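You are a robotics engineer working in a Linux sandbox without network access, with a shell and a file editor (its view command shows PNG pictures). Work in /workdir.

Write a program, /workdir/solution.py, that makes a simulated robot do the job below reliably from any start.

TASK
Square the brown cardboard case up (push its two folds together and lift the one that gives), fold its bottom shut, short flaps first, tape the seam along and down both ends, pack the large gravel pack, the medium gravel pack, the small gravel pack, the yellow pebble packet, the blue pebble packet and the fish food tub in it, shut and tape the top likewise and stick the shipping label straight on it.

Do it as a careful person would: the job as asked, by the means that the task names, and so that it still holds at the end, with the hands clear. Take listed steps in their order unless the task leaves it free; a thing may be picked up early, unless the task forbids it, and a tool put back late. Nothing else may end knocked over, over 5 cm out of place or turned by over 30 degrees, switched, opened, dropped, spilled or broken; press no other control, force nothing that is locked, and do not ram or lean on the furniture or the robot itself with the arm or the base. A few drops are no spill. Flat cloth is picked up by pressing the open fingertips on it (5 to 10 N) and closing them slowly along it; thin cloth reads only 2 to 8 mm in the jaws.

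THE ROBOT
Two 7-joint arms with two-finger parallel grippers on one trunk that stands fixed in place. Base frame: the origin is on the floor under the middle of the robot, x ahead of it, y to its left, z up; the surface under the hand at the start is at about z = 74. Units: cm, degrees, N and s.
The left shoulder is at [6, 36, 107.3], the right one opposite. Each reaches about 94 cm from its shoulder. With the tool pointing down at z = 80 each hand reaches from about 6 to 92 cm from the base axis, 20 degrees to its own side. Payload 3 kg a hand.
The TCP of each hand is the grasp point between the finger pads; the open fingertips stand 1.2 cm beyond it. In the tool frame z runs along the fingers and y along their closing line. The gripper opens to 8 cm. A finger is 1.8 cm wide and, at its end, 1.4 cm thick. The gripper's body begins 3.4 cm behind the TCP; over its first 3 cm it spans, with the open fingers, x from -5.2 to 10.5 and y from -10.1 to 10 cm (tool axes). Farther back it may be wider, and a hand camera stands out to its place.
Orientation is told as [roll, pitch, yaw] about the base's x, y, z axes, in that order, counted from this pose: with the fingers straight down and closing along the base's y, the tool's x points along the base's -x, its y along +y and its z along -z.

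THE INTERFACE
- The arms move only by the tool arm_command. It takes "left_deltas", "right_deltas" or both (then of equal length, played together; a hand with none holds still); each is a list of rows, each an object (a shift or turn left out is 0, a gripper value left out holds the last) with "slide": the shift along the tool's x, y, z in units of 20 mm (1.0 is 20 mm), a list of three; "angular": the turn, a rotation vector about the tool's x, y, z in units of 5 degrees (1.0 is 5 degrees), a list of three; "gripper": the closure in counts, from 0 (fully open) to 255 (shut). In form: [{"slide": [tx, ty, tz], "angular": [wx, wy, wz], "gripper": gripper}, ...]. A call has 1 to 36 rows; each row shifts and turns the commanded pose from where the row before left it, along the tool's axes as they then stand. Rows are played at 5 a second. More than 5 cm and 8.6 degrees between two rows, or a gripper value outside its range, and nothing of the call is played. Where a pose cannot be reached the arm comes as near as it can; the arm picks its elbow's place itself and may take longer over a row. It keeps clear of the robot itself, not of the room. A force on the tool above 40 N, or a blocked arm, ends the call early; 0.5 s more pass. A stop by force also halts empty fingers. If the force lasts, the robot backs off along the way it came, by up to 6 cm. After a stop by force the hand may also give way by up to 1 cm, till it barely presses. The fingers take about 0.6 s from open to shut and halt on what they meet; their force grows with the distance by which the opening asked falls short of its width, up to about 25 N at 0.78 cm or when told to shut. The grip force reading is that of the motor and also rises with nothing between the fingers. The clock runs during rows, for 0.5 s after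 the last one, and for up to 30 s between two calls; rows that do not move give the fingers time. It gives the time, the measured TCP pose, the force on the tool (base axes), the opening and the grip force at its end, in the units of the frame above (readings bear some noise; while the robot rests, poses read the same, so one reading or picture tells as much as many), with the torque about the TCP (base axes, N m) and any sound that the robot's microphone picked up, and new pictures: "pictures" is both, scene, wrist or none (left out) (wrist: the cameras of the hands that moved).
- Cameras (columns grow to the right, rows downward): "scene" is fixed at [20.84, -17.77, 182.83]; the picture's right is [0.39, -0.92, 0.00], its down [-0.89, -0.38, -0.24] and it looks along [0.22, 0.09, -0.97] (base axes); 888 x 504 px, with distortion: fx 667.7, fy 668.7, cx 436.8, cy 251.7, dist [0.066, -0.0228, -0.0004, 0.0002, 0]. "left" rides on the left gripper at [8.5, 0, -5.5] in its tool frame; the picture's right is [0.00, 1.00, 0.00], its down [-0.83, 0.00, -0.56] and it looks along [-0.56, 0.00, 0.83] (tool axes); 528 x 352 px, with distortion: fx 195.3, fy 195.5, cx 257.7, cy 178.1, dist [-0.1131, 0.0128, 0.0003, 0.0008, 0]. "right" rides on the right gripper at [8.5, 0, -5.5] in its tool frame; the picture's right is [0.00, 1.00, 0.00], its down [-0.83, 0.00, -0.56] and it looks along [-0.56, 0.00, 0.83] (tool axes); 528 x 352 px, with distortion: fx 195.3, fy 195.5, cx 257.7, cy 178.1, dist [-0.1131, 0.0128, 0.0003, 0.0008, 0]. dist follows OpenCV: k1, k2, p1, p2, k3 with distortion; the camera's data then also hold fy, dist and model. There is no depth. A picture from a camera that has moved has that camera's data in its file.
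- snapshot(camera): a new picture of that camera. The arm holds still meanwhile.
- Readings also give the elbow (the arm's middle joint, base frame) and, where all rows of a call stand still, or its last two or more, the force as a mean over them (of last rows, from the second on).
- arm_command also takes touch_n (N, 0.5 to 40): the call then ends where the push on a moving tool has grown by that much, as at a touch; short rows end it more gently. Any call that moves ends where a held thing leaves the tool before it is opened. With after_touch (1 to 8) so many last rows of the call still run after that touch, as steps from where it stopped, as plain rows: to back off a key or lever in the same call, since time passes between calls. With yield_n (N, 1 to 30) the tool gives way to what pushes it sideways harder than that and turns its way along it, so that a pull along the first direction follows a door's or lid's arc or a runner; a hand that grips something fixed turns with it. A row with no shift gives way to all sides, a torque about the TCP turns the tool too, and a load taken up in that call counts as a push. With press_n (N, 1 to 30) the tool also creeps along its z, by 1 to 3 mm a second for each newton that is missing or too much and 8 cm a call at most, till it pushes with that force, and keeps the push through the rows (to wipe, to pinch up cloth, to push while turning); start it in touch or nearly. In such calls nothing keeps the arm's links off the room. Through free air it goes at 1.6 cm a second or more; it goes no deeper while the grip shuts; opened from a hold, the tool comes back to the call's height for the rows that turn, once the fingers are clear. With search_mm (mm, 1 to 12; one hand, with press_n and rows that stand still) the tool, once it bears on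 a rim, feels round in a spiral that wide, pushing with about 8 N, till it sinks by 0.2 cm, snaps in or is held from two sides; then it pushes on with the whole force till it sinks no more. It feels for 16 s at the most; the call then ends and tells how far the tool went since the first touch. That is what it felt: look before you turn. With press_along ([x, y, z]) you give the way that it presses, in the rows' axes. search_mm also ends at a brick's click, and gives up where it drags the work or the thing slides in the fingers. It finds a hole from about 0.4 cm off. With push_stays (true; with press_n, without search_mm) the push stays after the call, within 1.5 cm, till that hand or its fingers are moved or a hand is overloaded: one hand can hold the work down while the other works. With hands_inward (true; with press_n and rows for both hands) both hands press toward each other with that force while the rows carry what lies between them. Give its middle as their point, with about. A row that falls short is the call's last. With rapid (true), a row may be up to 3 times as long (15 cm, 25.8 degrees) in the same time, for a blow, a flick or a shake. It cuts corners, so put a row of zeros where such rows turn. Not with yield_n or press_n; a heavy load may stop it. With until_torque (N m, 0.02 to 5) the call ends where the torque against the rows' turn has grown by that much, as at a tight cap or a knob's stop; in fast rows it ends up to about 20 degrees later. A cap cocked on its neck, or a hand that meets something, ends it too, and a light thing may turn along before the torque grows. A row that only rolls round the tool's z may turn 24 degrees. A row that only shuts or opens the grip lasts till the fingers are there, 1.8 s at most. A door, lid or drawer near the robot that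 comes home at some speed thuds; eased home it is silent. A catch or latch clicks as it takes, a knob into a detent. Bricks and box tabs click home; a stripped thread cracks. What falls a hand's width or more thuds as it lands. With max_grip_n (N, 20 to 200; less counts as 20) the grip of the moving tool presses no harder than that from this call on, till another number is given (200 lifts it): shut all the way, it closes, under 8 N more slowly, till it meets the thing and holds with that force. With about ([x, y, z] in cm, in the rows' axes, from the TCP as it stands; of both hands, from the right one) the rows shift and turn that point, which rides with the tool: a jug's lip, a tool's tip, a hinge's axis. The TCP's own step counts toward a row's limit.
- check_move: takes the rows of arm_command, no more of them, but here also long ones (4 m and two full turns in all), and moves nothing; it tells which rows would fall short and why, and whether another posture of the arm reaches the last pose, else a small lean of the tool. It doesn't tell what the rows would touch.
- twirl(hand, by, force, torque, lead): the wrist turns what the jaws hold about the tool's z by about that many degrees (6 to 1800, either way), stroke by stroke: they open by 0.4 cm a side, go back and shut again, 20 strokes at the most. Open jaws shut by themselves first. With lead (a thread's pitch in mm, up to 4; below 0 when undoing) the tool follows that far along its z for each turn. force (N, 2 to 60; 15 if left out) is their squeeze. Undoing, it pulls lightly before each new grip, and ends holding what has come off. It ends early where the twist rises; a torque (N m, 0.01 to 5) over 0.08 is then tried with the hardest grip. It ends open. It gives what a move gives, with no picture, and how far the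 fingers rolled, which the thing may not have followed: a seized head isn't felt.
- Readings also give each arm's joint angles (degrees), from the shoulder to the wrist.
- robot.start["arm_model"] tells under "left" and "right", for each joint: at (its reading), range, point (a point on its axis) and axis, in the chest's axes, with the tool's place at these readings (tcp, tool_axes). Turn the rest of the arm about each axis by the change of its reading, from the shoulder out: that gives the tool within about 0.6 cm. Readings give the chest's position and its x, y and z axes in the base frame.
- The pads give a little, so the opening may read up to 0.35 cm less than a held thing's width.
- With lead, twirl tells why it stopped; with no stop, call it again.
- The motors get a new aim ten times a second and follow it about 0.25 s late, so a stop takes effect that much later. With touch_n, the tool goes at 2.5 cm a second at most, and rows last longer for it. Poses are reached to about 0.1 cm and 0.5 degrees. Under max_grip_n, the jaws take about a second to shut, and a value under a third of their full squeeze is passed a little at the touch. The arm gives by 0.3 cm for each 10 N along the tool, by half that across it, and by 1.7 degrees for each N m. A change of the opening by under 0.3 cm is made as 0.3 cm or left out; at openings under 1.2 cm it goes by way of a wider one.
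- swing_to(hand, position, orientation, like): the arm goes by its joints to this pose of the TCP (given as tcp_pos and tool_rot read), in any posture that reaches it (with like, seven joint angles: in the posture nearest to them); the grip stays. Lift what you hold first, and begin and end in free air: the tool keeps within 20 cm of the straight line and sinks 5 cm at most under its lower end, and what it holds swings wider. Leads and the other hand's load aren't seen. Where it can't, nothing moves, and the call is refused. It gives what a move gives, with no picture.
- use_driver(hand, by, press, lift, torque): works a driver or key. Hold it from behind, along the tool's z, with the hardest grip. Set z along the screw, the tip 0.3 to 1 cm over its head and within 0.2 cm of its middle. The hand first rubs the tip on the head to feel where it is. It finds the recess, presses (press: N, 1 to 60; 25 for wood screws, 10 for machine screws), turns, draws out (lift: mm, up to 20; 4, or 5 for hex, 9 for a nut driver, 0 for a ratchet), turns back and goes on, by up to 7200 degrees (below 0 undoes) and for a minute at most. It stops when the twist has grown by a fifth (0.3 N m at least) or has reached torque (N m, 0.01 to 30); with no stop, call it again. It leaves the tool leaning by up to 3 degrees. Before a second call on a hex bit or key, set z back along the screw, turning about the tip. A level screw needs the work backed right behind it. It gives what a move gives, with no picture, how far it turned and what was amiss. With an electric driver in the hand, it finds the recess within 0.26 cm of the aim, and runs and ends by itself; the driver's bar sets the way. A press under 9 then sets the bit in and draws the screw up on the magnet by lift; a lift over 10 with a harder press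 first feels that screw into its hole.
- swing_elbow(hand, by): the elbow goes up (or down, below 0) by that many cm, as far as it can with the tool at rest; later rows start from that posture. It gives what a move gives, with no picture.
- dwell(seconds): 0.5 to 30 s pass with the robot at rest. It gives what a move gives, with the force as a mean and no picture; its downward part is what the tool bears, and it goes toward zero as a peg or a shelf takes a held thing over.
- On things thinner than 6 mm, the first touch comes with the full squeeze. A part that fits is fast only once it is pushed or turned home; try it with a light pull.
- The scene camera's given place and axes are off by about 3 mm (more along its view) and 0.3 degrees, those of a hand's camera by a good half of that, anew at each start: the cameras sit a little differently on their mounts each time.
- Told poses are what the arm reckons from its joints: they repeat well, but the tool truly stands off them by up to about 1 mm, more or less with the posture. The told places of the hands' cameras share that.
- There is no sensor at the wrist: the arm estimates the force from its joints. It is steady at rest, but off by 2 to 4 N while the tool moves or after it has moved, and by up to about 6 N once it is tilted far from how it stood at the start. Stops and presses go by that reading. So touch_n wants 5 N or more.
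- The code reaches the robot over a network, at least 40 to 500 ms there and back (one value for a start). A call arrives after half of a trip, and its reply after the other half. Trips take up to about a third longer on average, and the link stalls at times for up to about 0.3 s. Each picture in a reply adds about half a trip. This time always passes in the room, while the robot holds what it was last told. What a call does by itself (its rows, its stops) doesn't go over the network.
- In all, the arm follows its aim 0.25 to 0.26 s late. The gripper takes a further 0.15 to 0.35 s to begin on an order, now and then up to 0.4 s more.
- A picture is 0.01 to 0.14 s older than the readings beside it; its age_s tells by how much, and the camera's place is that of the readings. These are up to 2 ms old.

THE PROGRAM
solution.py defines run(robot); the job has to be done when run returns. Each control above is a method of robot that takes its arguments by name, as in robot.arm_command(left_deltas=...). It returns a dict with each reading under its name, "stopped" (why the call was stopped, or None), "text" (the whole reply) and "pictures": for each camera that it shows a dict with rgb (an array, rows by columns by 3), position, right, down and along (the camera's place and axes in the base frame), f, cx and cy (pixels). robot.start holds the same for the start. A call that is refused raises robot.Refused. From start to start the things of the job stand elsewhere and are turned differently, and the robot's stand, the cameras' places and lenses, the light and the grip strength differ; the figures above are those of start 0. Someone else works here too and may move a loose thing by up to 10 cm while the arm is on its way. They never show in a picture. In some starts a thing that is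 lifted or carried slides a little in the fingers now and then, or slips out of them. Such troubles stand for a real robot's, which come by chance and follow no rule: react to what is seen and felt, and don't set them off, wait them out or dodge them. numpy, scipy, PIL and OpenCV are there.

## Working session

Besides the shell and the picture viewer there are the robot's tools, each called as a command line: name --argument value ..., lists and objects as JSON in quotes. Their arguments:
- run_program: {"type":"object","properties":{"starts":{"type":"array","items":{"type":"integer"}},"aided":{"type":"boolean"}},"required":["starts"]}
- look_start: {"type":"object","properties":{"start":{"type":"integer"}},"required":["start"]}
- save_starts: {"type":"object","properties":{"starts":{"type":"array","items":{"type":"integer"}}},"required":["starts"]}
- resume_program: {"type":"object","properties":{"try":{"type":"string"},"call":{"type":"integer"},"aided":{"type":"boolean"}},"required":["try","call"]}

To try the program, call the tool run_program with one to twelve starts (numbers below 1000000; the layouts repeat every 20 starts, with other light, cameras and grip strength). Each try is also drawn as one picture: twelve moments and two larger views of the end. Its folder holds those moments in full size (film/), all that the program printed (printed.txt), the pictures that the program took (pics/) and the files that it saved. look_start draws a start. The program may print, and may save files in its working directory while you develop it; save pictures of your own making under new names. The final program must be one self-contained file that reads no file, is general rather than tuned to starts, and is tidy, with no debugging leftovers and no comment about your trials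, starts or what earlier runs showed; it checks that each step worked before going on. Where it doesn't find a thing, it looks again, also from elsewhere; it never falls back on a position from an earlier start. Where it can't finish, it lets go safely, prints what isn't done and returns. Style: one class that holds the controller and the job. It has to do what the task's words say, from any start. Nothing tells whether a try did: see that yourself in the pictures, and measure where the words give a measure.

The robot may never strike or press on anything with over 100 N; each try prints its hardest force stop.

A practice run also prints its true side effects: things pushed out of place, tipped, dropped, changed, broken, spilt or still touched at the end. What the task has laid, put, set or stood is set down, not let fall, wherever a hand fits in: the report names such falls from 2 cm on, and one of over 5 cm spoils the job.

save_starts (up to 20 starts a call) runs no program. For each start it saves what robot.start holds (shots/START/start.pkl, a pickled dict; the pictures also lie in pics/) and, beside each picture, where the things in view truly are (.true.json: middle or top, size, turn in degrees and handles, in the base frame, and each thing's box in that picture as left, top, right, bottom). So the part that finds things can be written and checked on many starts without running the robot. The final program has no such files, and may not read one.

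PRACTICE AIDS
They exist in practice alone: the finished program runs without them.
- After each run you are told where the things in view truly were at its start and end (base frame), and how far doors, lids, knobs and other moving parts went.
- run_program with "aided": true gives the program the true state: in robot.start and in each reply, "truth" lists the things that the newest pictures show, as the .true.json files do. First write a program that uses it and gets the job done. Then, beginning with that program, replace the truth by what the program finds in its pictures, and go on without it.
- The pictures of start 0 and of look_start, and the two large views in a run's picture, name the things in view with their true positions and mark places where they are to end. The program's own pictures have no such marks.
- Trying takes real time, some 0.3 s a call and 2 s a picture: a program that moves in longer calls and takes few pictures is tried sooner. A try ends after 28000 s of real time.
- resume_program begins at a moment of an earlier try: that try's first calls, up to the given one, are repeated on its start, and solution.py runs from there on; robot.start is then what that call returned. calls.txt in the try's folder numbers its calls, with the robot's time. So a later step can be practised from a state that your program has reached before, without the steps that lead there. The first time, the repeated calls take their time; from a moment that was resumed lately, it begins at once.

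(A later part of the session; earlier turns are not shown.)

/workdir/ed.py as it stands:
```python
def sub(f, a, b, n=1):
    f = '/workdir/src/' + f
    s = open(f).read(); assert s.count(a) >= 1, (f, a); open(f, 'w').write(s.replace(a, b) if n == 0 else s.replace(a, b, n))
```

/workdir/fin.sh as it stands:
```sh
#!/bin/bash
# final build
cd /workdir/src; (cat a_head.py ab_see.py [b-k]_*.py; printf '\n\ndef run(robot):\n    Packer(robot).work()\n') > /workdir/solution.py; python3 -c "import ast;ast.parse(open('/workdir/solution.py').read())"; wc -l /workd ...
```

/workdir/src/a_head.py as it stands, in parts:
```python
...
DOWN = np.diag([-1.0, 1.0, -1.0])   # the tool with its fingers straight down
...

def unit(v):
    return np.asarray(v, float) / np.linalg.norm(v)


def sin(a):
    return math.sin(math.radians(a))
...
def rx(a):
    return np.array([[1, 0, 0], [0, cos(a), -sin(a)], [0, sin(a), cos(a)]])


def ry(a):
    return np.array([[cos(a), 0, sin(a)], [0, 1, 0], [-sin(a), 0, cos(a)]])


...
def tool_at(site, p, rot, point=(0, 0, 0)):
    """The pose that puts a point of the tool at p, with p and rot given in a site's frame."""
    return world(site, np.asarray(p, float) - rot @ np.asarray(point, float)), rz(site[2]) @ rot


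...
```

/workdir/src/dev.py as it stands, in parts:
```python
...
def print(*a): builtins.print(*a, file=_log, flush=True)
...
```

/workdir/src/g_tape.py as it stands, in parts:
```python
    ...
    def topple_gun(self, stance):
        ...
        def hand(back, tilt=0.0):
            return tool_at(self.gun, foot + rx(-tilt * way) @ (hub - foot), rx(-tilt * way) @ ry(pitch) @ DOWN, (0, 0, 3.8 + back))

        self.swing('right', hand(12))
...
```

```bash
cd /workdir && sed -n 330,700p solution.py
```

```text
def climb(score, guess, steps, spans=()):
    """The parameters near the guess with the highest score, and that score. With spans, a grid
    of so many steps to each side is searched first."""
    guess, steps = np.array(guess, float), np.array(steps, float)

    def cost(offset):
        return -score(guess + steps * offset)

    spans = list(spans) + [0] * (len(steps) - len(spans))
    best = np.array(min(itertools.product(*[range(-n, n + 1) for n in spans]), key=cost), float)
    for size in (1.0, 0.2):
        simplex = np.vstack([best, best + size * np.eye(len(best))])
        best = minimize(cost, best, method='Nelder-Mead',
                        options={'initial_simplex': simplex, 'xatol': 0.02, 'fatol': 1e9, 'maxfev': 300}).x
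    return guess + steps * best, -cost(best)


def fit(evidence, shape, guess, steps, spans=(), band=4):
    """The parameters for which shape(parameters) covers the evidence best, and how well it then matches."""
    found, _ = climb(lambda p: support(evidence, shape(p)), guess, steps, spans)
    return found, match(evidence, shape(found), band)


def contrast(view, weights, corners):
    """From 0 to 1: how much higher the evidence is just inside a convex thing's outline than just outside."""
    hull = cv2.convexHull(np.float32(pixels(view, corners)))[:, 0]
    hull = np.vstack([hull, hull[:1]])
    run = np.append(0, np.cumsum(np.linalg.norm(np.diff(hull, axis=0), axis=1)))
    rim = np.column_stack([np.interp(np.arange(60) * run[-1] / 60, run, c) for c in hull.T])
    out = (np.roll(rim, -1, 0) - np.roll(rim, 1, 0))[:, ::-1] * (1, -1)
    out /= np.linalg.norm(out, axis=1, keepdims=True) + 1e-9
    uv = np.float32(rim + vec(-5, -3, -1.5, 0.5, 2, 4)[:, None, None] * out * max(0.8, run[-1] / 180))
    values = cv2.remap(weights, uv[..., 0], uv[..., 1], cv2.INTER_LINEAR, borderValue=np.nan)
    return float(np.nansum(values[:3] - values[3:])) / values.size


def settle(view, weights, size, guess, spans=(2, 2, 1)):
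    """The site near the guess at which a small thing has the highest contrast, and that contrast."""
    shape = goods_shape(size)
    return climb(lambda p: contrast(view, weights, placed(p, shape)[0]), guess, (0.5, 0.5, 6), spans)


def search(view, weights, size, xs, ys, count=3):
    """The likeliest sites of a small thing in a part of the table, each with its contrast."""
    grid = np.meshgrid(np.arange(*xs, 0.25), np.arange(*ys, 0.25), indexing='ij')
    plan = np.nan_to_num(sample(view, weights, np.dstack([*grid, np.full_like(grid[0], TABLE + 0.7 * size[2])])))
    u, v = np.meshgrid(*[np.arange(-8, 8.1, 0.25)] * 2, indexing='ij')
    yaws, scores = range(0, 180, 15), []
    for yaw in yaws:
        beyond = np.maximum(abs(u * cos(yaw) + v * sin(yaw)) - size[0] / 2, abs(v * cos(yaw) - u * sin(yaw)) - size[1] / 2)
        inner, outer = (-1.2 < beyond) & (beyond < 0), (0.2 < beyond) & (beyond < 1.6)
        scores.append(cv2.filter2D(plan, -1, inner / inner.sum() - outer / outer.sum()))
    scores, found = np.where(grid[0] > xs[0] + 2.5, scores, -2), []
    for _ in range(count):
        k, i, j = np.unravel_index(scores.argmax(), scores.shape)
        scores[:, np.hypot(grid[0] - grid[0][i, j], grid[1] - grid[1][i, j]) < 5] = -2
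        found.append(settle(view, weights, size, (grid[0][i, j], grid[1][i, j], yaws[k])))
    return [(site, quality) for site, quality in found if xs[0] + 1.5 < site[0] < xs[1]]


# name: size, colour, the hand's pitch and roll in the case, and the place of the TCP there
GOODS = {
    'large gravel pack': ((10.8, 5.4, 3.9), black, 10, -28, (-0.9, -6.0, 4.9)),
    'medium gravel pack': ((9.2, 5.0, 3.3), black, 24, 31, (0.5, 5.8, 4.8)),
    'small gravel pack': ((7.0, 4.4, 2.8), black, 24, 0, (0.8, 0.0, 3.0)),
    'yellow pebble packet': ((7.6, 4.7, 2.6), yellow, 8, -20, (-0.8, -6.5, 7.6)),
    'blue pebble packet': ((7.6, 4.7, 2.6), blue, 10, 21, (-0.8, 6.2, 7.1)),
    'fish food tub': ((4.8, 4.8, 3.8), red, 15, 0, (0.5, 0.0, 6.3)),
}


def goods_shape(size):
    return [drum(0, 0, size[0] / 2, (TRAY_FLOOR, TRAY_FLOOR + size[2]))] if size[0] == size[1] else pillow(size)



class Packer:
    HOME = {'left': (vec(34, 20, 116), DOWN), 'right': (vec(34, -48, 116), DOWN)}
    ALOFT = 116
    EASY = [0, -15, 0, 135, 0, 60, 0]   # a posture far from all joint limits

    def __init__(self, robot):
        self.robot = robot
        self.reply = robot.start
        self.aim = {}
        self.adopt('left', 'right')
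        self.table = {}                     # the table's tone in each hand's camera
        self.edge = None                    # the x of the table's near edge
        self.site = self.gun = self.label = None    # where the case, the tape gun and the label were last seen
        self.bench = self.gun_place = None          # where the case is worked on, and where the gun belongs
        self.case = {'turns': 1, 'bottom': (0, 0), 'top': (0, 0)}
        self.shear = 0.0                    # how far the case's walls are out of square
        self.sag = 0.0                      # how far the held tape gun's nose is out of line
        self.unloaded = vec(0, 0, 0)        # the force reading with the tape gun in free air
        self.rips = 0                       # how often tape was heard coming off its roll
        self.held = self.grasp = None       # which of the goods is in the left hand, and the site it was taken at
        self.contents = None                # how the inside of the case looked after the last thing went in
        self.goods = {}                     # the sites of the goods that are still to be packed

    # ---- controller ----

    def pose(self, hand):
        turn = Rotation.from_euler('xyz', self.reply[hand + '_tool_rot'], degrees=True).as_matrix()
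        return vec(*self.reply[hand + '_tcp_pos']), turn @ DOWN

    def force(self, hand):
        return vec(*self.reply[hand + '_contact_force'])

    def width(self, hand):
        return self.reply[hand + '_width']

    def squeeze(self):
        """How hard the hands push toward each other."""
        return np.linalg.norm(self.force('left')[:2] - self.force('right')[:2]) / 2

    def adopt(self, *hands):
        """Take the measured pose as the commanded one, as the robot does after a stop."""
        for hand in hands:
            self.aim[hand] = self.pose(hand)

    def rows(self, ways, step, turn, grips):
        """Cut the hands' ways into equal numbers of rows."""
        rows = {hand: [] for hand in ways}
        for poses in zip(*ways.values()):
            legs = dict(zip(ways, poses))
            n = max(max(1, math.ceil(np.linalg.norm(p - self.aim[hand][0]) / step),
                        math.ceil(angle_between(self.aim[hand][1], rot) / turn))
                    for hand, (p, rot) in legs.items())
            for hand, (p, rot) in legs.items():
                p0, now = self.aim[hand]
                spin = Rotation.from_matrix(now.T @ rot).as_rotvec() / n
                for _ in range(n):
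                    row = {'slide': (now.T @ (p - p0) / n / 2).tolist(),
                           'angular': (np.degrees(spin) / 5).tolist()}
                    if grips.get(hand) is not None:
                        row['gripper'] = int(grips[hand])
                    rows[hand].append(row)
                    now = now @ Rotation.from_rotvec(spin).as_matrix()
                self.aim[hand] = (np.array(p, float), now)
        return rows

    def move(self, ways, step=4.0, turn=8.0, grips=None, persist=False, **options):
        """Lead the hands through lists of poses. Tells whether a touch ended the move.
        With persist, the move is taken up once more after a jolt that leaves no lasting force."""
        rows = self.rows(ways, step, turn, grips or {})
        count = len(next(iter(rows.values())))
        for i in range(0, count, 36):
            self.reply = self.robot.arm_command(
                **{hand + '_deltas': r[i:i + 36] for hand, r in rows.items()}, **options)
            self.rips += sum(line.count('rip') for line in self.reply['text'].split('\n') if line.startswith('heard'))
            why = self.reply['stopped']
            if why:
                if 'touch_n' in options and 'as was asked' in why:
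                    self.adopt(*ways)
                    return True
                self.adopt('left', 'right')
                if persist and all(np.linalg.norm(self.force(hand)) < 20 for hand in ways):
                    gaps = [[np.linalg.norm(p - self.aim[hand][0]) for p, _ in way] for hand, way in ways.items()]
                    rest = {hand: way[np.argmin(np.sum(gaps, axis=0)):] for hand, way in ways.items()}
                    return self.move(rest, step, turn, grips, **options)
                raise Trouble(why.split(';')[0])
        for hand in ways:
            (p, rot), (p1, rot1) = self.pose(hand), self.aim[hand]
            if 'press_n' in options or 'yield_n' in options:
                self.adopt(hand)
            elif np.linalg.norm(p - p1) > 1 + 0.05 * np.linalg.norm(self.force(hand)) or angle_between(rot, rot1) > 6:
                self.adopt(hand)
                raise Short('the %s hand fell short of its aim' % hand)
        return False

    def go(self, hand, *poses, grip=None, **options):
        return self.move({hand: list(poses)}, grips={hand: grip}, **options)

    def both(self, *pairs, grip=None, **options):
        """Lead both hands through pairs of poses (left, right)."""
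        return self.move({'left': [p[0] for p in pairs], 'right': [p[1] for p in pairs]},
                         grips={'left': grip, 'right': grip}, **options)

    def shift(self, hand, *by, **options):
        return self.go(hand, moved(self.aim[hand], *by), **options)

    def rise(self, hand, z, step=2.0):
        """Lift a hand straight up to a height, or as far toward it as the arm reaches."""
        if self.aim[hand][0][2] < z - 1:
            with contextlib.suppress(Short):
                self.shift(hand, 0, 0, z - self.aim[hand][0][2], step=step)

    def grip(self, hand, closure, **options):
        self.reply = self.robot.arm_command(**{hand + '_deltas': [{'gripper': int(closure)}] * 3}, **options)
        return self.width(hand)

    def swing(self, hand, pose, like=None):
        """Take up a posture high above the work, then come down to the pose.
        Where the arm finds no way there, it swings to a place farther to its own side."""
        self.rise(hand, self.ALOFT, 4)
        angles = Rotation.from_matrix(pose[1] @ DOWN.T).as_euler('xyz', degrees=True).tolist()
        side = dict(SIDES)[hand]
        shoulder = vec(6, 36 * side)
        x, y = shoulder + (pose[0][:2] - shoulder) * min(1.0, 62 / np.linalg.norm(pose[0][:2] - shoulder))
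        for aside in (0, 4, 10, 18):
            with contextlib.suppress(self.robot.Refused):
                self.reply = self.robot.swing_to(hand=hand, position=[x, y + aside * side, max(pose[0][2], self.ALOFT)],
                                                 orientation=angles, like=[float(q) for q in like or self.EASY])
                self.adopt(hand)
                if self.reply['stopped']:
                    raise Trouble(self.reply['stopped'].split(';')[0])
                break
        self.go(hand, pose)

    def home(self, *hands):
        for hand in hands or self.HOME:
            self.swing(hand, self.HOME[hand])

    def wait(self, seconds):
        self.reply = self.robot.dwell(seconds=seconds)

    def back_out(self, *hands):
        """Open the hands and lift them clear."""
        for hand in hands:
            self.grip(hand, OPEN)
            with contextlib.suppress(Trouble):
                self.shift(hand, 0, 0, max(2.0, min(14.0, self.ALOFT - self.aim[hand][0][2])), step=2)
            self.adopt(hand)

    @staticmethod
    def retry(step, tries, recover):
        """Do a step; where it fails, recover and do it again."""
        for attempt in range(tries):
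            try:
                if attempt:
                    recover()
                return step()
            except Trouble as trouble:
                if attempt == tries - 1:
                    raise
                print('Trying again, as %s.' % trouble)

    # ---- looking ----

    def picture(self, hand):
        return self.robot.snapshot(camera=hand)['pictures'][hand]

    def look(self, *hands):
        views = []
        for hand in hands:
            view = make_view(self.picture(hand), self.pose(hand), self.width(hand))
            if hand not in self.table:
                self.table[hand] = table_tone(view)
            view['tone'] -= self.table[hand]
            views.append(view)
        return views

    def hover(self, hand, x, y, height):
        """Hold an open hand where its camera has the point (x, y) well in view."""
        self.swing(hand, (vec(x - 2, y, TABLE + height), DOWN))
        if self.width(hand) < 7.5:
            self.grip(hand, OPEN)

    def survey(self):
        """Find the table's edge and the rough places of all things, from high above."""
        for ahead in (0, 12):
            for hand, (p, _) in self.HOME.items():
                self.hover(hand, p[0] + 2 + ahead, p[1], p[2] - TABLE + ahead / 2)
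            views = self.look('left', 'right')
            self.edge = self.edge or table_edge(views)
            self.site, case = fit(weigh(views, card), lambda p: placed(p, FLAT), (52, 0, 0), (5, 5, 12), (4, 4, 2))
            self.gun, gun = fit(weigh(views[1:], vivid), lambda p: placed(p, GUN), (55, -60, 10), (3, 3, 15), (7, 6, 2))
            self.label, label = fit(weigh(views[1:], dark), feeder_at, (70, -50, 0), (3, 3, 10), (6, 5))
            self.goods.update(self.spot_goods(views[0], GOODS, placed(self.site, FLAT), self.site[1] - 5))
            if min(case, gun, label) > 0.3 and len(self.goods) == len(GOODS):
                return
        if min(case, gun, label) <= 0.3 or not self.goods:
            raise Trouble('not all things of the job were found')

    def spot_goods(self, view, names, case, left_of=-80):
        """The sites of those of the named goods that lie free in the view."""
        free = outline(view, case + placed(self.gun, GUN) + placed(self.label, FEEDER))
        free = view['seen'] & (cv2.dilate(free, np.ones((7, 7), np.uint8)) == 0)
        options = []
        for name in names:
            size, colour = GOODS[name][:2]
            weights = np.float32(np.where(free, colour(view['tone']), np.nan))
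            sites = search(view, weights, size, (self.edge, self.edge + 33), (left_of, 50))
            if name in self.goods:
                site, quality = settle(view, weights, size, self.goods[name])
                sites.append((site, quality + 0.15))
            options.append([(name, site, quality - 0.37) for site, quality in sites if quality > 0.37] + [None])
        choices = [[option for option in choice if option] for choice in itertools.product(*options)]
        apart = [choice for choice in choices
                 if all(np.linalg.norm(a[1][:2] - b[1][:2]) > 4.2 for a, b in itertools.combinations(choice, 2))]
        return {name: site for name, site, _ in max(apart, key=lambda choice: sum(option[2] for option in choice))}

    def find(self, what, hands, colour, shapes, guess, stand, least=0.45, band=4):
        """Fit one of several shapes in new pictures, from elsewhere if need be. stand(site, extra) brings the
        cameras over a site. Returns the site, the shape's name and the views, once the thing lies where the
        cameras expected it."""
        def best(steps, spans=()):
            fits = [(*fit(evidence, shape, guess, steps[:len(guess)], spans, band), name) for name, shape in shapes.items()]
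            return max(fits, key=lambda f: f[1])

        extra = 0
        for _ in range(6):
            stand(guess, extra)
            views = self.look(*hands)
            evidence = weigh(views, colour)
            found = best((1.5, 1.5, 4, 4))
            if found[1] < least + 0.1:
                found = max(found, best((3, 3, 15, 4), (8, 8, 12) if extra else (4, 4, 2)), key=lambda f: f[1])
            site, quality, name = found
            if quality < least:
                extra += 5
            elif np.linalg.norm(site[:2] - guess[:2]) < 4:
                return site, name, views
            else:
                guess, extra = site, 0
            if extra > 10:
                break
        raise Trouble('the %s was not seen as it should be' % what)

    def confirm(self, what, hands, colour, shape, site, least, slack=1.4):
        """Look once more just before taking hold of a thing, as someone may have moved it."""
        found, quality = fit(weigh(self.look(*hands), colour), shape, site, (1.5, 1.5, 4), band=9)
        self.same_place(what, site, found, quality > least, slack)

    @staticmethod
    def same_place(what, site, found, seen, slack=1.4):
        if not seen or np.linalg.norm(found[:2] - site[:2]) > slack:
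            raise Trouble('the %s is no longer where it was' % what)

    def beside(self, x, y, height, extra=0):
        """Hold both cameras above the ends of something that high."""
        for hand, s in SIDES:
            self.hover(hand, x - extra / 2, y + 25 * s, min(height + 22, 44) + extra)

    def find_flat(self):
        def stand(site, extra):
            self.beside(*world(site, (0, -20, 0))[:2], 8, extra)

        self.site = self.find('flat case', ('left', 'right'), card, {0: lambda p: placed(p, FLAT)}, self.site, stand)[0]

    def find_case(self, **state):
        """Find the case, which should now be in this state."""
        self.case.update(state)

        def stand(site, extra):
            self.beside(site[0], site[1], max(part[:, 2].max() for part in case_shape(**self.case)), extra)

        shapes = {0: lambda p: placed(p, case_shape(**self.case, shear=p[3]))}
        found, _, views = self.find('case', ('left', 'right'), card, shapes, vec(*self.site, 0), stand, 0.48, 9)
        self.site, self.shear = found[:3], found[3]
        return views

    def find_gun(self):
        """Find the tape gun. Returns its stance."""
        def stand(site, extra):
            self.hover('right', site[0] - 3 - extra / 2, site[1], 28 + extra)

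        shapes = {stance: functools.partial(gun_at, stance=stance) for stance in STANCES}
        self.gun, stance, _ = self.find('tape gun', ('right',), vivid, shapes, vec(*self.gun), stand, 0.32)
        return stance

    def find_label(self):
        def stand(site, extra):
            self.hover('right', site[0] - 3 - extra / 2, site[1], 26 + extra)

        self.label = self.find('label', ('right',), dark, {0: feeder_at}, self.label, stand, 0.3)[0]

    # ---- squaring the case ----
```

```bash
cd /workdir && sed -n 700,920p solution.py
```

```text
    def drag_flat(self, fold, by):
        """Slide the flat case to its right with the left fingertips."""
        def tips(y, z):
            return tool_at(fold, (0, y, z + TIP), rz(-90) @ DOWN)

        self.go('left', tips(-12, 12), tips(-12, 2.2), grip=OPEN)
        if not self.go('left', tips(-12, -0.3), touch_n=6, step=0.3):
            raise Trouble('the flat case was not felt')
        z = local(fold, self.aim['left'][0])[2] - TIP - 0.25
        self.go('left', tips(-12, z), tips(-12 - by, z), step=0.6)
        self.go('left', tips(-12 - by, z + 1), tips(-12 - by, 12), step=2)

    def square_up(self, fold, goal, hold=16):
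        """Push the folds together and lift the right one, while the hands slide the case from
        fold to goal (both are sites of the left fold's middle). Then bend the walls past square,
        so that they spring back to square."""
        def vee(site, y, z, lean=8.0):
            return tool_at(site, (0, y, z), rx(lean) @ DOWN, (0, -4, TIP))

        def stop(site, y, z=0.2, lean=0.0):
            return tool_at(site, (0, y, z), rx(-lean) @ rz(-90) @ DOWN, (-0.9, 0, TIP))

        def pinch(left, right, z):
            return stop(fold, left), vee(fold, right, z)

        self.both((stop(fold, 0.7, 12), vee(fold, -41.2, 12)), (stop(fold, 0.7, 5), vee(fold, -41.2, 5)), grip=OPEN)
        self.confirm('flat case', ('left', 'right'), card, lambda p: placed(p, FLAT), fold, 0.35)
        if self.both(pinch(0.7, -41.2, 0.32), step=0.5, touch_n=12):
            raise Trouble('the fingers did not get down beside the folds')
        if not self.go('right', vee(fold, -36.5, 0.32), touch_n=8, step=0.3):
            raise Trouble('the folds of the case were not felt')
        left = 0.1
        right = local(fold, self.aim['right'][0] + self.aim['right'][1] @ vec(0, -4, TIP))[1] + 0.4
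        self.both(pinch(left, right, 0.32), pinch(left, right, 3), step=0.4)
        for _ in range(12):
            if self.squeeze() > 25:
                break
            left, right = left - 0.2, right + 0.1
            self.both(pinch(left, right, 3), step=0.1)
        preload = right - (left - 24 - 16 * cos(11))

        def site(t):
            rise = min(1.0, (cos(11) - cos(t)) / (cos(11) - cos(70)))
            early = ramp(t, 14, 42)
            x, y = world(fold, (0, left, 0))[:2]
            return x + (goal[0] - x) * early, y + (goal[1] - y) * rise, fold[2] + (goal[2] - fold[2]) * early

        def at_foot(where, t):
            lean = 22 * ramp(t, 42, 70)
            return stop(where, 0, 0.2 + 0.25 * ramp(t, 25, 45) + 1.8 * sin(lean), lean)

        def on_wall(t, off=0.0):
            z = 3 + 0.7 * ramp(t, 45, 90)
            return stop(goal, off - (z - 0.5) / tan(t), z + off, 39 * ramp(t, 45, 90))

        def lifter(t, press=0.0, where=goal):
            lean = 8 + 7 * ramp(t, 15, 40)
            depth = 0.55 + (8 * sin(lean) - 0.8) * ramp(t, 10, 40)
            y = -24 - 16 * cos(t) + preload * (1 - ramp(t, 11, 34)) - 0.15 * ramp(t, 60, 80)
            y += depth * (tan(lean) * ramp(t, 11, 20) if t < 90 - lean else cos(t) / sin(t))
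            return vee(where, y, 0.3 + 16 * sin(t) - depth - press, lean)

        for angles in ((14, 17, 20), (23, 26, 29, 32, 35, 38, 42), (46, 50, 55, 60), (65, 70)):
            self.both(*[(at_foot(site(t), t), lifter(t, 0, site(t))) for t in angles], step=0.5, turn=2, persist=True)
        self.wait(2)
        # Let the walls back down and set the left fingers higher, where they can follow the wall.
        self.both(*[(at_foot(goal, t), lifter(t)) for t in (65, 60, 55, 50, 45, 40)], step=0.7, turn=3, persist=True)
        self.go('left', stop(goal, 0.8, 1.5), stop(goal, 0.5, 4), on_wall(40, 0.7), on_wall(40), step=0.7)
        for angles in ((45, 50, 55, 60), (65, 70, 75), (80, 85, 89)):
            self.both(*[(on_wall(t), lifter(t)) for t in angles], step=0.5, turn=2, persist=True)
        # The right hand now presses the case to the table, so that the left one can leave.
        self.go('right', lifter(90, 0.7), step=0.2)
        self.go('left', moved(on_wall(89), 0, 0.6, 0), step=0.15)
        self.go('left', moved(on_wall(89), 0, 3, 0.5), stop(goal, 7, 9, 39), stop(goal, 16, 24), step=2)
        for angles in ((95, 100), (105, 110, 115, 120), (125, 129, 133)):
            self.go('right', *[lifter(t, 0.8 - 0.75 * ramp(t, 92, 112)) for t in angles], step=0.7, persist=True)
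        self.wait(hold)
        self.go('right', *[lifter(t, -0.4) for t in (125, 120, 115, 110, 105, 100, 95, 90, 85)], step=0.7)
        self.go('right', moved(self.aim['right'], 0, -1, 1.5), moved(self.aim['right'], 0, -3, 8), step=1.5)

    # ---- turning the case over ----

    def roll(self, start, low, goal, high, spot, slant=55, tilt=45):
        """Pinch the case between both hands by its end walls and give it a quarter turn about
        its length, top away from the robot. low and high are the heights of the walls' middle
        before and after, and spot is where the fingers bear, (x, z) from that middle."""
        def hands(site, height, turned, gap):
            middle = vec(0, 0, height) + ry(turned) @ vec(spot[0], 0, spot[1])
            return [tool_at(site, middle + vec(0, s * (HALF_LENGTH + gap), 0),
                            ry(turned - tilt) @ rx(-s * slant) @ DOWN, (0, -1.3 * s, TIP)) for _, s in SIDES]

        self.both(hands(start, low + 14, 0, 5), hands(start, low + 2, 0, 2.5), hands(start, low, 0, 1.2), grip=SHUT)
        if not self.both(hands(start, low, 0, -1.5), touch_n=6, step=0.2):
            raise Trouble('the ends of the case were not felt')
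        (left, _), (right, _) = hands(start, low, 0, 0)
        gap = (np.linalg.norm(self.aim['left'][0] - self.aim['right'][0]) - np.linalg.norm(left - right)) / 2 - 0.6
        self.both(hands(start, low, 0, gap), step=0.2)
        aloft = 16.8
        self.both(hands(start, low + 2, 0, gap), hands(start, aloft, 0, gap), hands(goal, aloft, 0, gap), step=1.5, turn=4)
        self.both(*[hands(goal, aloft, a, gap) for a in range(6, 91, 6)])
        self.both(hands(goal, high + 0.7, 90, gap), step=1.5)
        self.both(hands(goal, high - 0.2, 90, gap), step=0.3)
        self.both(hands(goal, high, 90, 0.7), step=0.3)
        self.both(hands(goal, high + 2, 90, 2), hands(goal, high + 16, 90, 6), step=3)

    # ---- folding the flaps ----

    def fold_short_flaps(self, site, top, most=155, hold=20):
        """Bend both short flaps far into the case, so that they spring back to about level."""
        def hands(angle, reach, away=0.0):
            return [tool_at(site, (0, s * (12 - reach * sin(angle) + 0.15 * cos(angle) + away),
                                   top - 0.45 + reach * cos(angle) + 0.15 * sin(angle)),
                            rx(-s * 15) @ DOWN, (0, -s * (5.4 - 1.4 * ramp(angle, 80, 100)), TIP))
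                    for _, s in SIDES]

        self.both(hands(0, 14, 3), hands(0, 5.5, 2.5), grip=OPEN)
        for angles in (range(0, 61, 10), (70, 80, 90), (100, 110, 120, 130), (138, (138 + most) / 2, most)):
            self.both(*[hands(a, 5.5 - 2 * ramp(a, 20, 90)) for a in angles], step=0.7, persist=True)
        self.wait(hold)
        self.both(*[hands(a, 3.5) for a in (130, 110, 90, 70)], step=0.7)
        self.both([moved(self.aim[hand], 0, 3 * s, 12) for hand, s in SIDES], step=2)

    def reach_across(self, poses):
        """Get ready for the left hand at the near flap and the right at the far one, elbow out of the way."""
        self.go('left', moved(poses[0], 0, 22, 4), grip=OPEN)
        self.swing('right', moved(poses[1], 0, -12, 0), [-62, 60, 100, 98, -53, 102, -140])

    def fold_long_flaps(self, site, top, hold=8):
        """Lay both long flaps down, the near one with the left hand and the far one with the right."""
        def hands(angle, reach, away=0.0):
            lean = 10 + 25 * ramp(angle, 0, 60)
            return [tool_at(site, (-s * (8.15 - reach * sin(angle) + 0.15 * cos(angle) + away), 4 * s,
                                   top - 0.15 + reach * cos(angle) + 0.15 * sin(angle)),
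                            ry(-s * lean) @ rz(90 - 90 * s) @ DOWN, (1.8 * ramp(angle, 50, 60) - 0.9, 0, TIP))
                    for _, s in SIDES]

        self.reach_across(hands(0, 16, 3))
        self.both(hands(0, 16, 3), hands(0, 6, 2), grip=OPEN)
        for angles in ((0, 10, 20), (30, 40, 50, 60), (70, 80, 85, 90, 93)):
            self.both(*[hands(a, 6 - 1.5 * ramp(a, 20, 90)) for a in angles], step=0.7, persist=True)
        self.wait(hold)
        self.both(*[hands(a, 4.5) for a in (75, 60, 45, 30)], step=0.7)
        self.both([moved(self.aim[hand], -2.5 * s, 0, 8) for hand, s in SIDES], step=2)

    def flare_flaps(self, site, top, most=100, hold=6):
        """Bend all four top flaps outward, so that a hand can work in the case."""
        def short(angle, reach, back=0.0):
            return [tool_at(site, (0, s * (11.85 + reach * sin(angle) - back),
                                   top - 0.45 + reach * cos(angle) + 0.15 * sin(angle)),
                            rx(-s * 10) @ DOWN, (0, -s * 4, TIP)) for _, s in SIDES]

        def long(angle, reach, back=0.0):
            return [tool_at(site, (-s * (8 + reach * sin(angle) - back), 4 * s,
                                   top - 0.15 + reach * cos(angle) + 0.15 * sin(angle)),
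                            ry(-s * (20 - 20 * ramp(angle, 20, 70))) @ rz(90 - 90 * s) @ DOWN, (0.9, 0, TIP))
                    for _, s in SIDES]

        for hands in (short, long):
            if hands is long:
                self.reach_across(hands(0, 14, 1.5))
            self.both(hands(0, 14, 1.5), hands(0, 6, 1.5), grip=OPEN, step=2)
            for angles in ((0, 15, 30), (45, 60, 75), (90, most)):
                self.both(*[hands(a, 6 - 1.5 * ramp(a, 20, 90)) for a in angles], step=0.7, persist=True)
            self.wait(hold)
            self.both(*[hands(a, 4.5) for a in (85, 70, 55, 40)], step=0.7)
            self.both([moved(self.aim[hand], 0, 0, 10) for hand, _ in SIDES], step=2)

    def shut_top(self, site, top):
        """Shut the top of the full case. The short flaps cannot be creased flat over the goods, so
        one hand or the other always holds them down. It ends with the left hand on both long flaps."""
        def arc(hinge, level, angle, reach):
            """Where a fingertip bears on a flap from outside: distance from the middle, and height."""
            if angle < 0:
                return hinge + 0.15 - 8 * sin(angle), level + 8 * cos(angle) - 2
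            reach = 6 + (reach - 6) * ramp(angle, 20, 90)
            return hinge - reach * sin(angle) + 0.15 * cos(angle), level + reach * cos(angle) + 0.15 * sin(angle)

        def right_short(angle):
            y, z = arc(12, top - 0.45, angle, 3.5)
            return tool_at(site, (6.3, -y, z), rx(20) @ rz(180) @ DOWN, (0, 1.4 * ramp(angle, 80, 100) - 5.4, TIP))

        def left_short(angle):
            y, z = arc(12, top - 0.45, angle, 8)
            return tool_at(site, (-5.5, y, z), DOWN, (0, 4, TIP))

        def far(angle):
            x, z = arc(8.15, top - 0.15, angle, 4.5)
            return tool_at(site, (x, -7.5, z), ry(10 + 25 * ramp(angle, 0, 60)) @ rz(180) @ DOWN,
                           (1.8 * ramp(angle, 50, 60) - 0.9, 0, TIP))

        def near(angle):
            x, z = arc(8.15, top - 0.15, angle, 4.15)
            return tool_at(site, (-x, 8, z), rx(-20) @ rz(-90) @ DOWN, (0.9, -4, TIP))

        def sweep(hand, pose, outward, last):
            start = pose(-66)
            wide = start[0] + rz(site[2]) @ vec(*outward, 0), start[1]
            self.go(hand, moved(wide, 0, 0, 10), wide, step=2)
            for angles in ((-66, -55, -45, -30, -15), (0, 15, 30, 45, 60), (70, 80, 85, last)):
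                self.go(hand, *[pose(a) for a in angles], step=0.7, persist=True)

        self.swing('right', moved(right_short(-66), 0, 0, 20), [-62, 60, 100, 98, -53, 102, -140])
        self.grip('right', OPEN)
        sweep('right', right_short, (0, -1), 100)
        self.go('left', moved(left_short(-66), 0, 0, 20), grip=OPEN)
        sweep('left', left_short, (0, 1), 90)
        self.shift('left', 0, 0, -1.5, step=0.5)
        self.go('right', moved(right_short(90), 0, -1, 2), moved(right_short(90), 0, -10, 14), step=2)
        self.go('right', moved(far(-66), 0, -12, 12), grip=SHUT)
        self.shift('left', 0, 0, 0.9, step=0.5)
        sweep('right', far, (1, 0), 91)
        self.go('left', moved(left_short(90), 0, 0, 5), moved(left_short(90), -8, 16, 14), step=2)
        self.swing('left', moved(near(-66), 0, 6, 12), [-45, 15, 0, 100, 0, 60, 45])
        sweep('left', near, (-1, 0), 90)
        self.shift('left', 0, 0, -0.5, step=0.2)
        self.go('right', moved(far(90), 1, 0, 3), moved(far(90), 3, -14, 14), step=2)

    # ---- taping ----

    @staticmethod
```

```bash
cd /workdir && sed -n 1138,1490p solution.py
```

```text
            bare, legs = tape_lengths(self.find_case(**state), self.site, top)
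            print('Tape: %.1f cm of the seam are bare, and it runs %.1f and %.1f cm down the ends.' % (bare, *legs))
            if bare <= 0.5 and min(legs) >= 5:
                return
        raise Trouble('the tape does not cover the seam and both ends')

    # ---- packing ----

    @staticmethod
    def grasp_yaw(name, site):
        """Which way the hand faces to take one of the goods. Near the shoulder it is turned round,
        so that it leans outward and the arm need not fold up."""
        size, _, pitch = GOODS[name][:3]
        yaw = wrap(site[2] - 70, 180) + 70 if size[0] > size[1] else 15
        room = [np.linalg.norm(world((*site[:2], way), (-21 * sin(pitch), 0, 0))[:2] - (6, 36)) for way in (yaw, yaw + 180)]
        return yaw + 180 if room[0] < min(33, room[1] - 3) else yaw

    def on_goods(self, name, above=0.0, roll=0.0):
        """The grasp of one of the goods: by its sides, near its top and clear of the tray's rim.
        Higher up the hand always leans outward."""
        size, _, pitch = GOODS[name][:3]
        pitch = 5 if roll else pitch
        z = max(TRAY_FLOOR + size[2] - 0.5 - abs(roll) / 40, 2.7 + 0.9 * sin(pitch))
        if self.grasp[2] < 160:
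            pitch -= (pitch + 8) * ramp(above, 6.5, 14)
        return tool_at(self.grasp, (0, 0, z + above), rx(roll) @ ry(-pitch) @ rz(180) @ DOWN)

    def carry(self, *poses, **options):
        """Lead the left hand on. If it has to turn round first, it does so the way that its wrist can."""
        p, rot = self.aim['left']
        if angle_between(rot, poses[0][1]) > 130:
            halfway = min((rz(a) @ rot for a in (90, -90)), key=lambda r: angle_between(r, rz(-90) @ DOWN))
            poses = ((p + poses[0][0]) / 2, halfway), *poses
        self.go('left', *poses, **options)

    def find_goods(self, name):
        """Bring the open hand over one of the goods, looking again from there and, if it is gone, all round.
        Returns the last view, or None if the thing is nowhere on the table."""
        case = placed(self.site, case_shape(**self.case))
        rest, size = list(GOODS)[list(GOODS).index(name):], GOODS[name][0]
        lookouts = [(self.edge + 16, y) for y in (18, 0, -16)]
        for _ in range(8):
            before = self.goods.get(name)
            if before is not None:
                yaw = self.grasp_yaw(name, before)
                self.grasp = *before[:2], yaw
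                self.carry(self.on_goods(name, 22), self.on_goods(name, 14), grip=OPEN, step=3)
            elif lookouts:
                self.rise('left', TABLE + 34)
                self.carry((vec(*lookouts.pop(0), TABLE + 34), ry(-15) @ rz(180) @ DOWN), grip=OPEN)
            else:
                break
            view, = self.look('left')
            site = self.spot_goods(view, rest, case).get(name)
            if site is None:
                self.goods.pop(name, None)
                continue
            self.goods[name] = site
            if before is not None and np.linalg.norm(site[:2] - before[:2]) < 2.5:
                self.grasp = *site[:2], yaw + wrap(site[2] - yaw, 180) * (size[0] > size[1])
                return view
        return None

    def look_into_case(self):
        """The tones of the case's inside, seen from above, at 16 points to the square cm."""
        self.rise('left', TABLE + 25)
        self.carry(tool_at(self.site, (-8, 0, 24), ry(-10) @ rz(180) @ DOWN), grip=OPEN, step=3)
        view, = self.look('left')
        grid = np.meshgrid(np.arange(-7.5, 7.6, 0.25), np.arange(-11.5, 11.6, 0.25), 3.0)
        return sample(view, view['tone'], placed(self.site, [np.concatenate(grid, axis=2)])[0])

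    def lies_in_case(self, name):
        """Whether something of this thing's size has been added to the case's contents."""
        now, size = self.look_into_case(), GOODS[name][0]
        if changed_points(self.contents, now) / 16 < 0.3 * size[0] * size[1]:
            return False
        self.contents = now
        return True

    def make_room(self):
        """A finger has come down on a neighbour of the thing to be taken: feel which one, and slide that neighbour away."""
        before, across = vec(*self.reply['left_torque']), self.aim['left'][1][:, 1] * (1, 1, 0)
        self.shift('left', 0, 0, -0.35, step=0.2)
        side = np.sign(np.cross(across, (0, 0, 1)) @ (vec(*self.reply['left_torque']) - before))
        self.shift('left', *(1.4 * side * across), step=0.3, grip=OPEN)

    def pick(self, name, view):
        """Where the washing tub stands under an end of the hand's body, that end is tilted up."""
        site, (size, colour) = self.goods[name], GOODS[name][:2]
        ends = placed(self.grasp, [block((-3, -1, 1, 3), (10 * s, 11.5 * s), (1,))[None] for s in (1, -1)])
        roll = 13 * np.sign(np.subtract(*[np.sum(sample(view, pink(view['tone']), end) > 0) for end in ends]))
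        if self.go('left', self.on_goods(name, 4.5, roll), grip=closure(size[1] + 1.8), step=1, turn=4, touch_n=12):
            raise Trouble('the hand came down on something')
        view, = self.look('left')
        found, quality = settle(view, np.float32(np.where(view['seen'], colour(view['tone']), np.nan)), size, site, (4, 4))
        self.same_place(name, site, found, quality > 0.12)
        if self.go('left', self.on_goods(name, 0, roll), step=0.5, touch_n=10):
            if self.aim['left'][0][2] > self.on_goods(name, 0.4, roll)[0][2]:
                self.make_room()
            raise Trouble('the fingers came down on something')
        if not size[2] - 0.6 < self.grip('left', SHUT) < size[1] + 0.4:
            raise Trouble('the %s is not in the fingers' % name)
        self.held = name
        self.go('left', self.on_goods(name, 2, roll), step=1)
        self.go('left', self.on_goods(name, 6.5), step=2)

    def place(self, name):
        """Carry the held thing low to the case, over its flap, and set it down inside.
        To reach the ends of the case the hand tilts its fingers outward."""
        size, _, pitch, roll, spot = GOODS[name]
        x, y, z = local(self.site, self.aim['left'][0])
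        level = ry(-pitch) @ rz(180) @ DOWN

        def inside(z):
            return tool_at(self.site, (spot[0], spot[1], z), rx(roll) @ level)

        beside = [tool_at(self.site, (x, 33, z + 1), level)] if y > 33 else []
        over = tool_at(self.site, (x / 2, 24, 20.5), level) if y > 28 else (world(self.site, (x, y, 22)), self.aim['left'][1])
        self.carry(*beside, over, tool_at(self.site, (spot[0], 12, 20.5), level), inside(19), step=3)
        self.go('left', inside(spot[2] + 4), step=2.5)
        if not self.holds_goods():
            raise Trouble('the %s has left the fingers' % name)
        self.go('left', inside(spot[2]), step=0.4, touch_n=12)
        self.held = None
        self.grip('left', closure(size[1] + 0.9))
        p, rot = self.aim['left']
        self.go('left', (p - 2.5 * rot[:, 2], rot), step=0.8)
        self.go('left', inside(25), step=3)

    def holds_goods(self):
        return self.held is not None and 2 < self.width('left') < GOODS[self.held][0][1] + 0.4

    def let_go_left(self):
        """Open the left hand. If it holds one of the goods, set that back first."""
        if self.holds_goods():
            self.face_tray()
            self.carry(self.on_goods(self.held, 20), self.on_goods(self.held, 4), step=3)
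            self.go('left', self.on_goods(self.held), step=0.4, touch_n=12)
        self.held = None
        self.back_out('left')

    def face_tray(self):
        self.swing('left', (vec(self.edge + 18, self.site[1] + 38, 105), rz(180) @ DOWN), [-10, 10, 0, 120, 0, 60, -150])

    def pack(self, name):
        def once():
            view = self.find_goods(name)
            if view:
                self.pick(name, view)
                self.place(name)
            if not self.lies_in_case(name):
                raise Trouble('the %s is not %s' % (name, 'seen in the case' if view else 'found'))

        def recover():
            self.let_go_left()
            self.face_tray()

        self.retry(once, 6, recover)
        self.goods.pop(name, None)

    # ---- labelling ----

    @staticmethod
    def at_label(label, along, up):
        """The slanted hand, placed from the free end of the label on its feeder."""
        return tool_at(label, (along - LABEL[0] / 2, 0, FEEDER_TOP + up), ry(-45) @ rz(-90) @ DOWN)

    def take_label(self, label):
        """Pinch the end of the label that overhangs its feeder, and peel the label off."""
        def pinch(along, up):
            return self.at_label(label, along, up)

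        self.go('right', pinch(-3, 1.9), grip=closure(4))
        self.confirm('label', ('right',), dark, feeder_at, label, 0.1)
        if self.go('right', pinch(1.5, 1.9), step=0.5, touch_n=12):
            raise Trouble('the fingers met the label feeder')
        self.grip('right', SHUT)
        self.go('right', pinch(1.9, 3), pinch(2.5, 5), pinch(2.5, 9), step=0.3)
        self.go('right', pinch(-4, 14), step=1.5)

    def label_place(self):
        """Where the label belongs: on the near half of the top, along the seam."""
        return vec(*world(self.site, (-4.15, 0, 0))[:2], self.site[2])

    def see_label(self, views, right_end):
        """The site of the label on the case's top, of which the part left of right_end is searched."""
        top = placed(self.site, [block((-8, 8), (right_end, 12), (HEIGHT,))])
        evidence = [(view, weights * outline(view, top)) for view, weights in weigh(views, white)]
        found, quality = fit(evidence, lambda p: placed(p + vec(0, 0, 90), label_shape(HEIGHT)),
                             self.label_place(), (1, 1, 4), (3, 3, 4))
        if quality < 0.25:
            raise Trouble('the label is not seen on the case')
        return found

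    @staticmethod
    def laying(site, y, z, slope, finger=None):
        """The right hand at a slope over the label's site, placed by its TCP or by a fingertip."""
        point = (0, 0, 0) if finger is None else (0, finger, TIP)
        return tool_at(site, (0, y, HEIGHT + z), rx(90 - slope) @ DOWN, point)

    def lay_label(self):
        """Lay the held label's free end on the case, where it does not stick yet, and correct the hand
        until the label lies straight. Returns the site that the hand then goes by."""
        goal = site = self.label_place()
        for attempt in range(3):
            lay = functools.partial(self.laying, site)
            self.go('right', lay(-1.5, 14, 45), lay(-1.5, 9, 45), step=2.5)
            self.go('right', lay(-1.5, 7, 45), lay(-2.1, 6, 48), lay(-2.7, 4.5, 53), lay(-3.1, 3.5, 60), step=0.5, turn=3)
            found = self.see_label(self.look('left'), -0.5)
            if attempt == 2 or np.all(abs(found - goal) < (0.7, 1.5, 3)):
                return site
            self.go('right', lay(-3.1, 10, 60), step=1)
            site = vec(*world(goal, local(found, (*site[:2], TABLE)))[:2], site[2] + goal[2] - found[2])

    def press_label(self, site):
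        """Pin the label down with one finger while the other one, which sticks to it, draws away. Then press it on all over."""
        lay = functools.partial(self.laying, site)

        def dab(y, z):
            return tool_at(self.label_place(), (0, y, HEIGHT + z + TIP), rz(90) @ DOWN)

        self.go('right', lay(-3.1, 2, 60), step=0.1, touch_n=6)
        z = self.aim['right'][0][2] - TABLE - HEIGHT
        for opening in (1.5, 3, 4.4):
            self.go('right', lay(-3.1, z + opening / 6, 60), grip=closure(opening))
        self.go('right', lay(-4.5, 1, 75, -2.2), lay(-4.5, 0.8, 90, -2.2), step=0.5, turn=4)
        self.go('right', lay(-4.5, -0.3, 90, -2.2), step=0.2)
        self.grip('right', closure(7.4))
        self.go('right', lay(-4.5, 0.6, 90, -2.2), lay(-4.5, 5, 90, -2.2), step=0.7)
        self.go('right', dab(4, 5), grip=closure(2.5), step=2)
        for y in (4, 2, 0, -2, -4):
            self.go('right', dab(y, 1), step=1)
            with contextlib.suppress(Trouble):
                self.go('right', dab(y, -0.3), step=0.2, touch_n=15)
            self.go('right', dab(y, 1), step=0.5)
        self.go('right', dab(-4, 14))

    def check_label(self):
        skew = abs(self.see_label(self.find_case(), -12)[2] - self.site[2])
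        print('Label: it lies %.0f degrees off the line of the seam.' % skew)
        if skew > 8:
            raise Trouble('the label is not straight')

    # ---- the job ----

    def tray_edge(self):
        """How far to the right the tray may reach."""
        return min(placed(site, goods_shape(GOODS[name][0]))[0][:, 1].min() for name, site in self.goods.items()) - 2.2

    def bench_place(self):
        """Where both hands reach all of the case, clear of the tray and the label feeder."""
        x = np.clip(self.edge + 19, 46, 52.8)
        return x, min(-21, self.tray_edge() - 25, self.label[1] + 24 if self.label[0] < x + 22 else 0), 0

    def do_square(self):
        def once():
            self.find_flat()
            gap = self.tray_edge() - max(world(self.site, (x, 0, 0))[1] for x in (-6, 6))
            if gap < 2.5:
                self.drag_flat(self.site, 3.5 - gap)
                self.find_flat()
            goal = np.clip(self.edge + 19.5, 43, 55), min(self.site[1] - 10, -14), 0
            self.square_up(self.site, goal)
            self.site = goal[0], goal[1] - 12, 0

        self.survey()
        self.bench = self.bench_place()
        self.retry(once, 4, lambda: self.back_out('left', 'right'))
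        self.find_case(turns=1)

    def look_again(self):
        self.back_out('left', 'right')
        self.find_case()

    def turn_to(self, turns):
        def once():
            now = self.case['turns']
            spot, slant, tilt = {1: ((0, 4), 55, 30 + 15 * ramp(self.site[0], 43, 50)),
                                 2: ((-4, 1), 55, 45), 3: ((-3.5, 5.2), 48, 45)}[now]
            self.roll(self.site, MIDDLE[now], self.bench, MIDDLE[(now + 1) % 4], spot, slant, tilt)

        while self.case['turns'] != turns:
            self.retry(once, 3, self.look_again)
            self.site = self.bench
            self.find_case(turns=(self.case['turns'] + 1) % 4)

    def do_bottom(self):
        top = MIDDLE[2] + 5.15
        self.turn_to(2)
        if abs(self.shear) > 15:
            raise Trouble('the case is not square')
        self.retry(lambda: self.fold_short_flaps(self.site, top), 2, lambda: self.back_out('left', 'right'))
        self.retry(lambda: self.fold_long_flaps(self.site, top), 2, lambda: self.back_out('left', 'right'))
        self.shift('left', -3, 25, 6)
        self.find_case(bottom=(90, 53))
        self.seal(top, lambda: self.hold_seam(top), {'bottom': (90, 90)})

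    def do_pack(self):
        self.turn_to(0)
        self.flare_flaps(self.site, HEIGHT)
        self.shift('left', -3, 25, 6)
        self.find_case(top=(-57, -57))
        self.swing('right', moved(self.HOME['right'], -4, -14, 0))
        self.face_tray()
        self.contents = self.look_into_case()
        for name in GOODS:
            self.pack(name)
        self.find_case()

    def do_top(self):
        self.seal(HEIGHT, lambda: self.shut_top(self.site, HEIGHT), {'top': (90, 90)})

    def do_label(self):
        def take():
            self.find_label()
            self.swing('right', self.at_label(self.label, -4, 15), next(postures))
            self.take_label(self.label)
            return self.lay_label()

        postures = [[85, 53, -100, 146, 110, 45, 0], [-34, 26, 35, 123, 40, -13, 38]]   # for a near and a far feeder
        postures = itertools.cycle(postures if self.label[0] < 68 else postures[::-1])
        self.hover('left', self.site[0], self.site[1] + 24, 27)
        site = self.retry(take, 3, lambda: self.back_out('right'))
        self.home('left')
        self.press_label(site)
        self.check_label()

    def stand_clear(self):
        """Put down what the hands hold and take them away."""
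        for step in (self.let_go_right, self.let_go_left, lambda: self.home('left'), lambda: self.home('right')):
            with contextlib.suppress(Trouble):
                step()

    def work(self):
        steps = [('squaring the case', self.do_square), ('shutting and taping the bottom', self.do_bottom),
                 ('packing the goods', self.do_pack), ('shutting and taping the top', self.do_top),
                 ('sticking on the label', self.do_label)]
        try:
            while steps:
                steps[0][1]()
                steps.pop(0)
            print('The case is packed, taped and labelled.')
        except Trouble as trouble:
            print('Stopped, as %s. Not done: %s.' % (trouble, ', '.join(name for name, _ in steps)))
        self.stand_clear()


def run(robot):
    Packer(robot).work()
```

```bash
cd /workdir && cat > tmp/e1.py <<'EOF'
from ed import sub
sub('a_head.py', '''def unit(v):
    return np.asarray(v, float) / np.linalg.norm(v)


''', '')
sub('g_tape.py', '''            return tool_at(self.gun, foot + rx(-tilt * way) @ (hub - foot), rx(-tilt * way) @ ry(pitch) @ DOWN, (0, 0, 3.8 + back))
''', '''            tip = rx(-tilt * way)
            return tool_at(self.gun, foot + tip @ (hub - foot), tip @ ry(pitch) @ DOWN, (0, 0, 3.8 + back))
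''')
sub('j_job.py', '''            with contextlib.suppress(Trouble):
                step()
''', '''            with contextlib.suppress(Trouble, self.robot.Refused):
                step()
''')
sub('j_job.py', '''        except Trouble as trouble:
            print('Stopped''', '''        except (Trouble, self.robot.Refused) as trouble:
            print('Stopped''')
EOF
python3 -c "exec(open('tmp/e1.py').read())"
grep -n "unit(" src/*.py | head; tail -c 200 src/a_head.py | cat -A | tail -4; head -3 src/ab_see.py | cat -A; tail -3 src/ab_see.py | cat -A; head -4 src/b_ctrl.py | cat -A
```

```text
src/dev.py:137:    al = unit(vec(*target) - vec(*eye)); right = unit(np.cross(al, up)); down = np.cross(al, right)
$
def moved(pose, *shift):$
    return pose[0] + vec(*shift), pose[1]$
$
# ---- shapes: lists of convex parts, each given by its corners ----$
$
def block(xs, ys, zs):$
    return [drum(0, 0, size[0] / 2, (TRAY_FLOOR, TRAY_FLOOR + size[2]))] if size[0] == size[1] else pillow(size)$
$
$
$
class Packer:$
    HOME = {'left': (vec(34, 20, 116), DOWN), 'right': (vec(34, -48, 116), DOWN)}$
    ALOFT = 116$
```

```bash
cd /workdir && python3 - <<'EOF'
s=open('src/ab_see.py').read()
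s='\n'+s.rstrip('\n')+'\n\n'
open('src/ab_see.py','w').write(s)
s=open('src/dev.py').read()
s=s.replace("    al = unit(","    unit = lambda v: np.asarray(v, float) / np.linalg.norm(v)\n    al = unit(")
open('src/dev.py','w').write(s)
EOF
./fin.sh; grep -n -B4 "^# ---- shapes\|^class Packer" solution.py; python3 -c "
import re;s=open('solution.py').read();print(re.findall(r'\n\n\n\n',s), max(map(len,s.split('\n'))))
exec(compile(s,'s','exec'),{})"; cp solution.py backup/sol_121.py
```

```text
1483 /workdir/solution.py
93-def moved(pose, *shift):
94-    return pose[0] + vec(*shift), pose[1]
95-
96-
97:# ---- shapes: lists of convex parts, each given by its corners ----
--
400-def goods_shape(size):
401-    return [drum(0, 0, size[0] / 2, (TRAY_FLOOR, TRAY_FLOOR + size[2]))] if size[0] == size[1] else pillow(size)
402-
403-
404:class Packer:
[] 128
```

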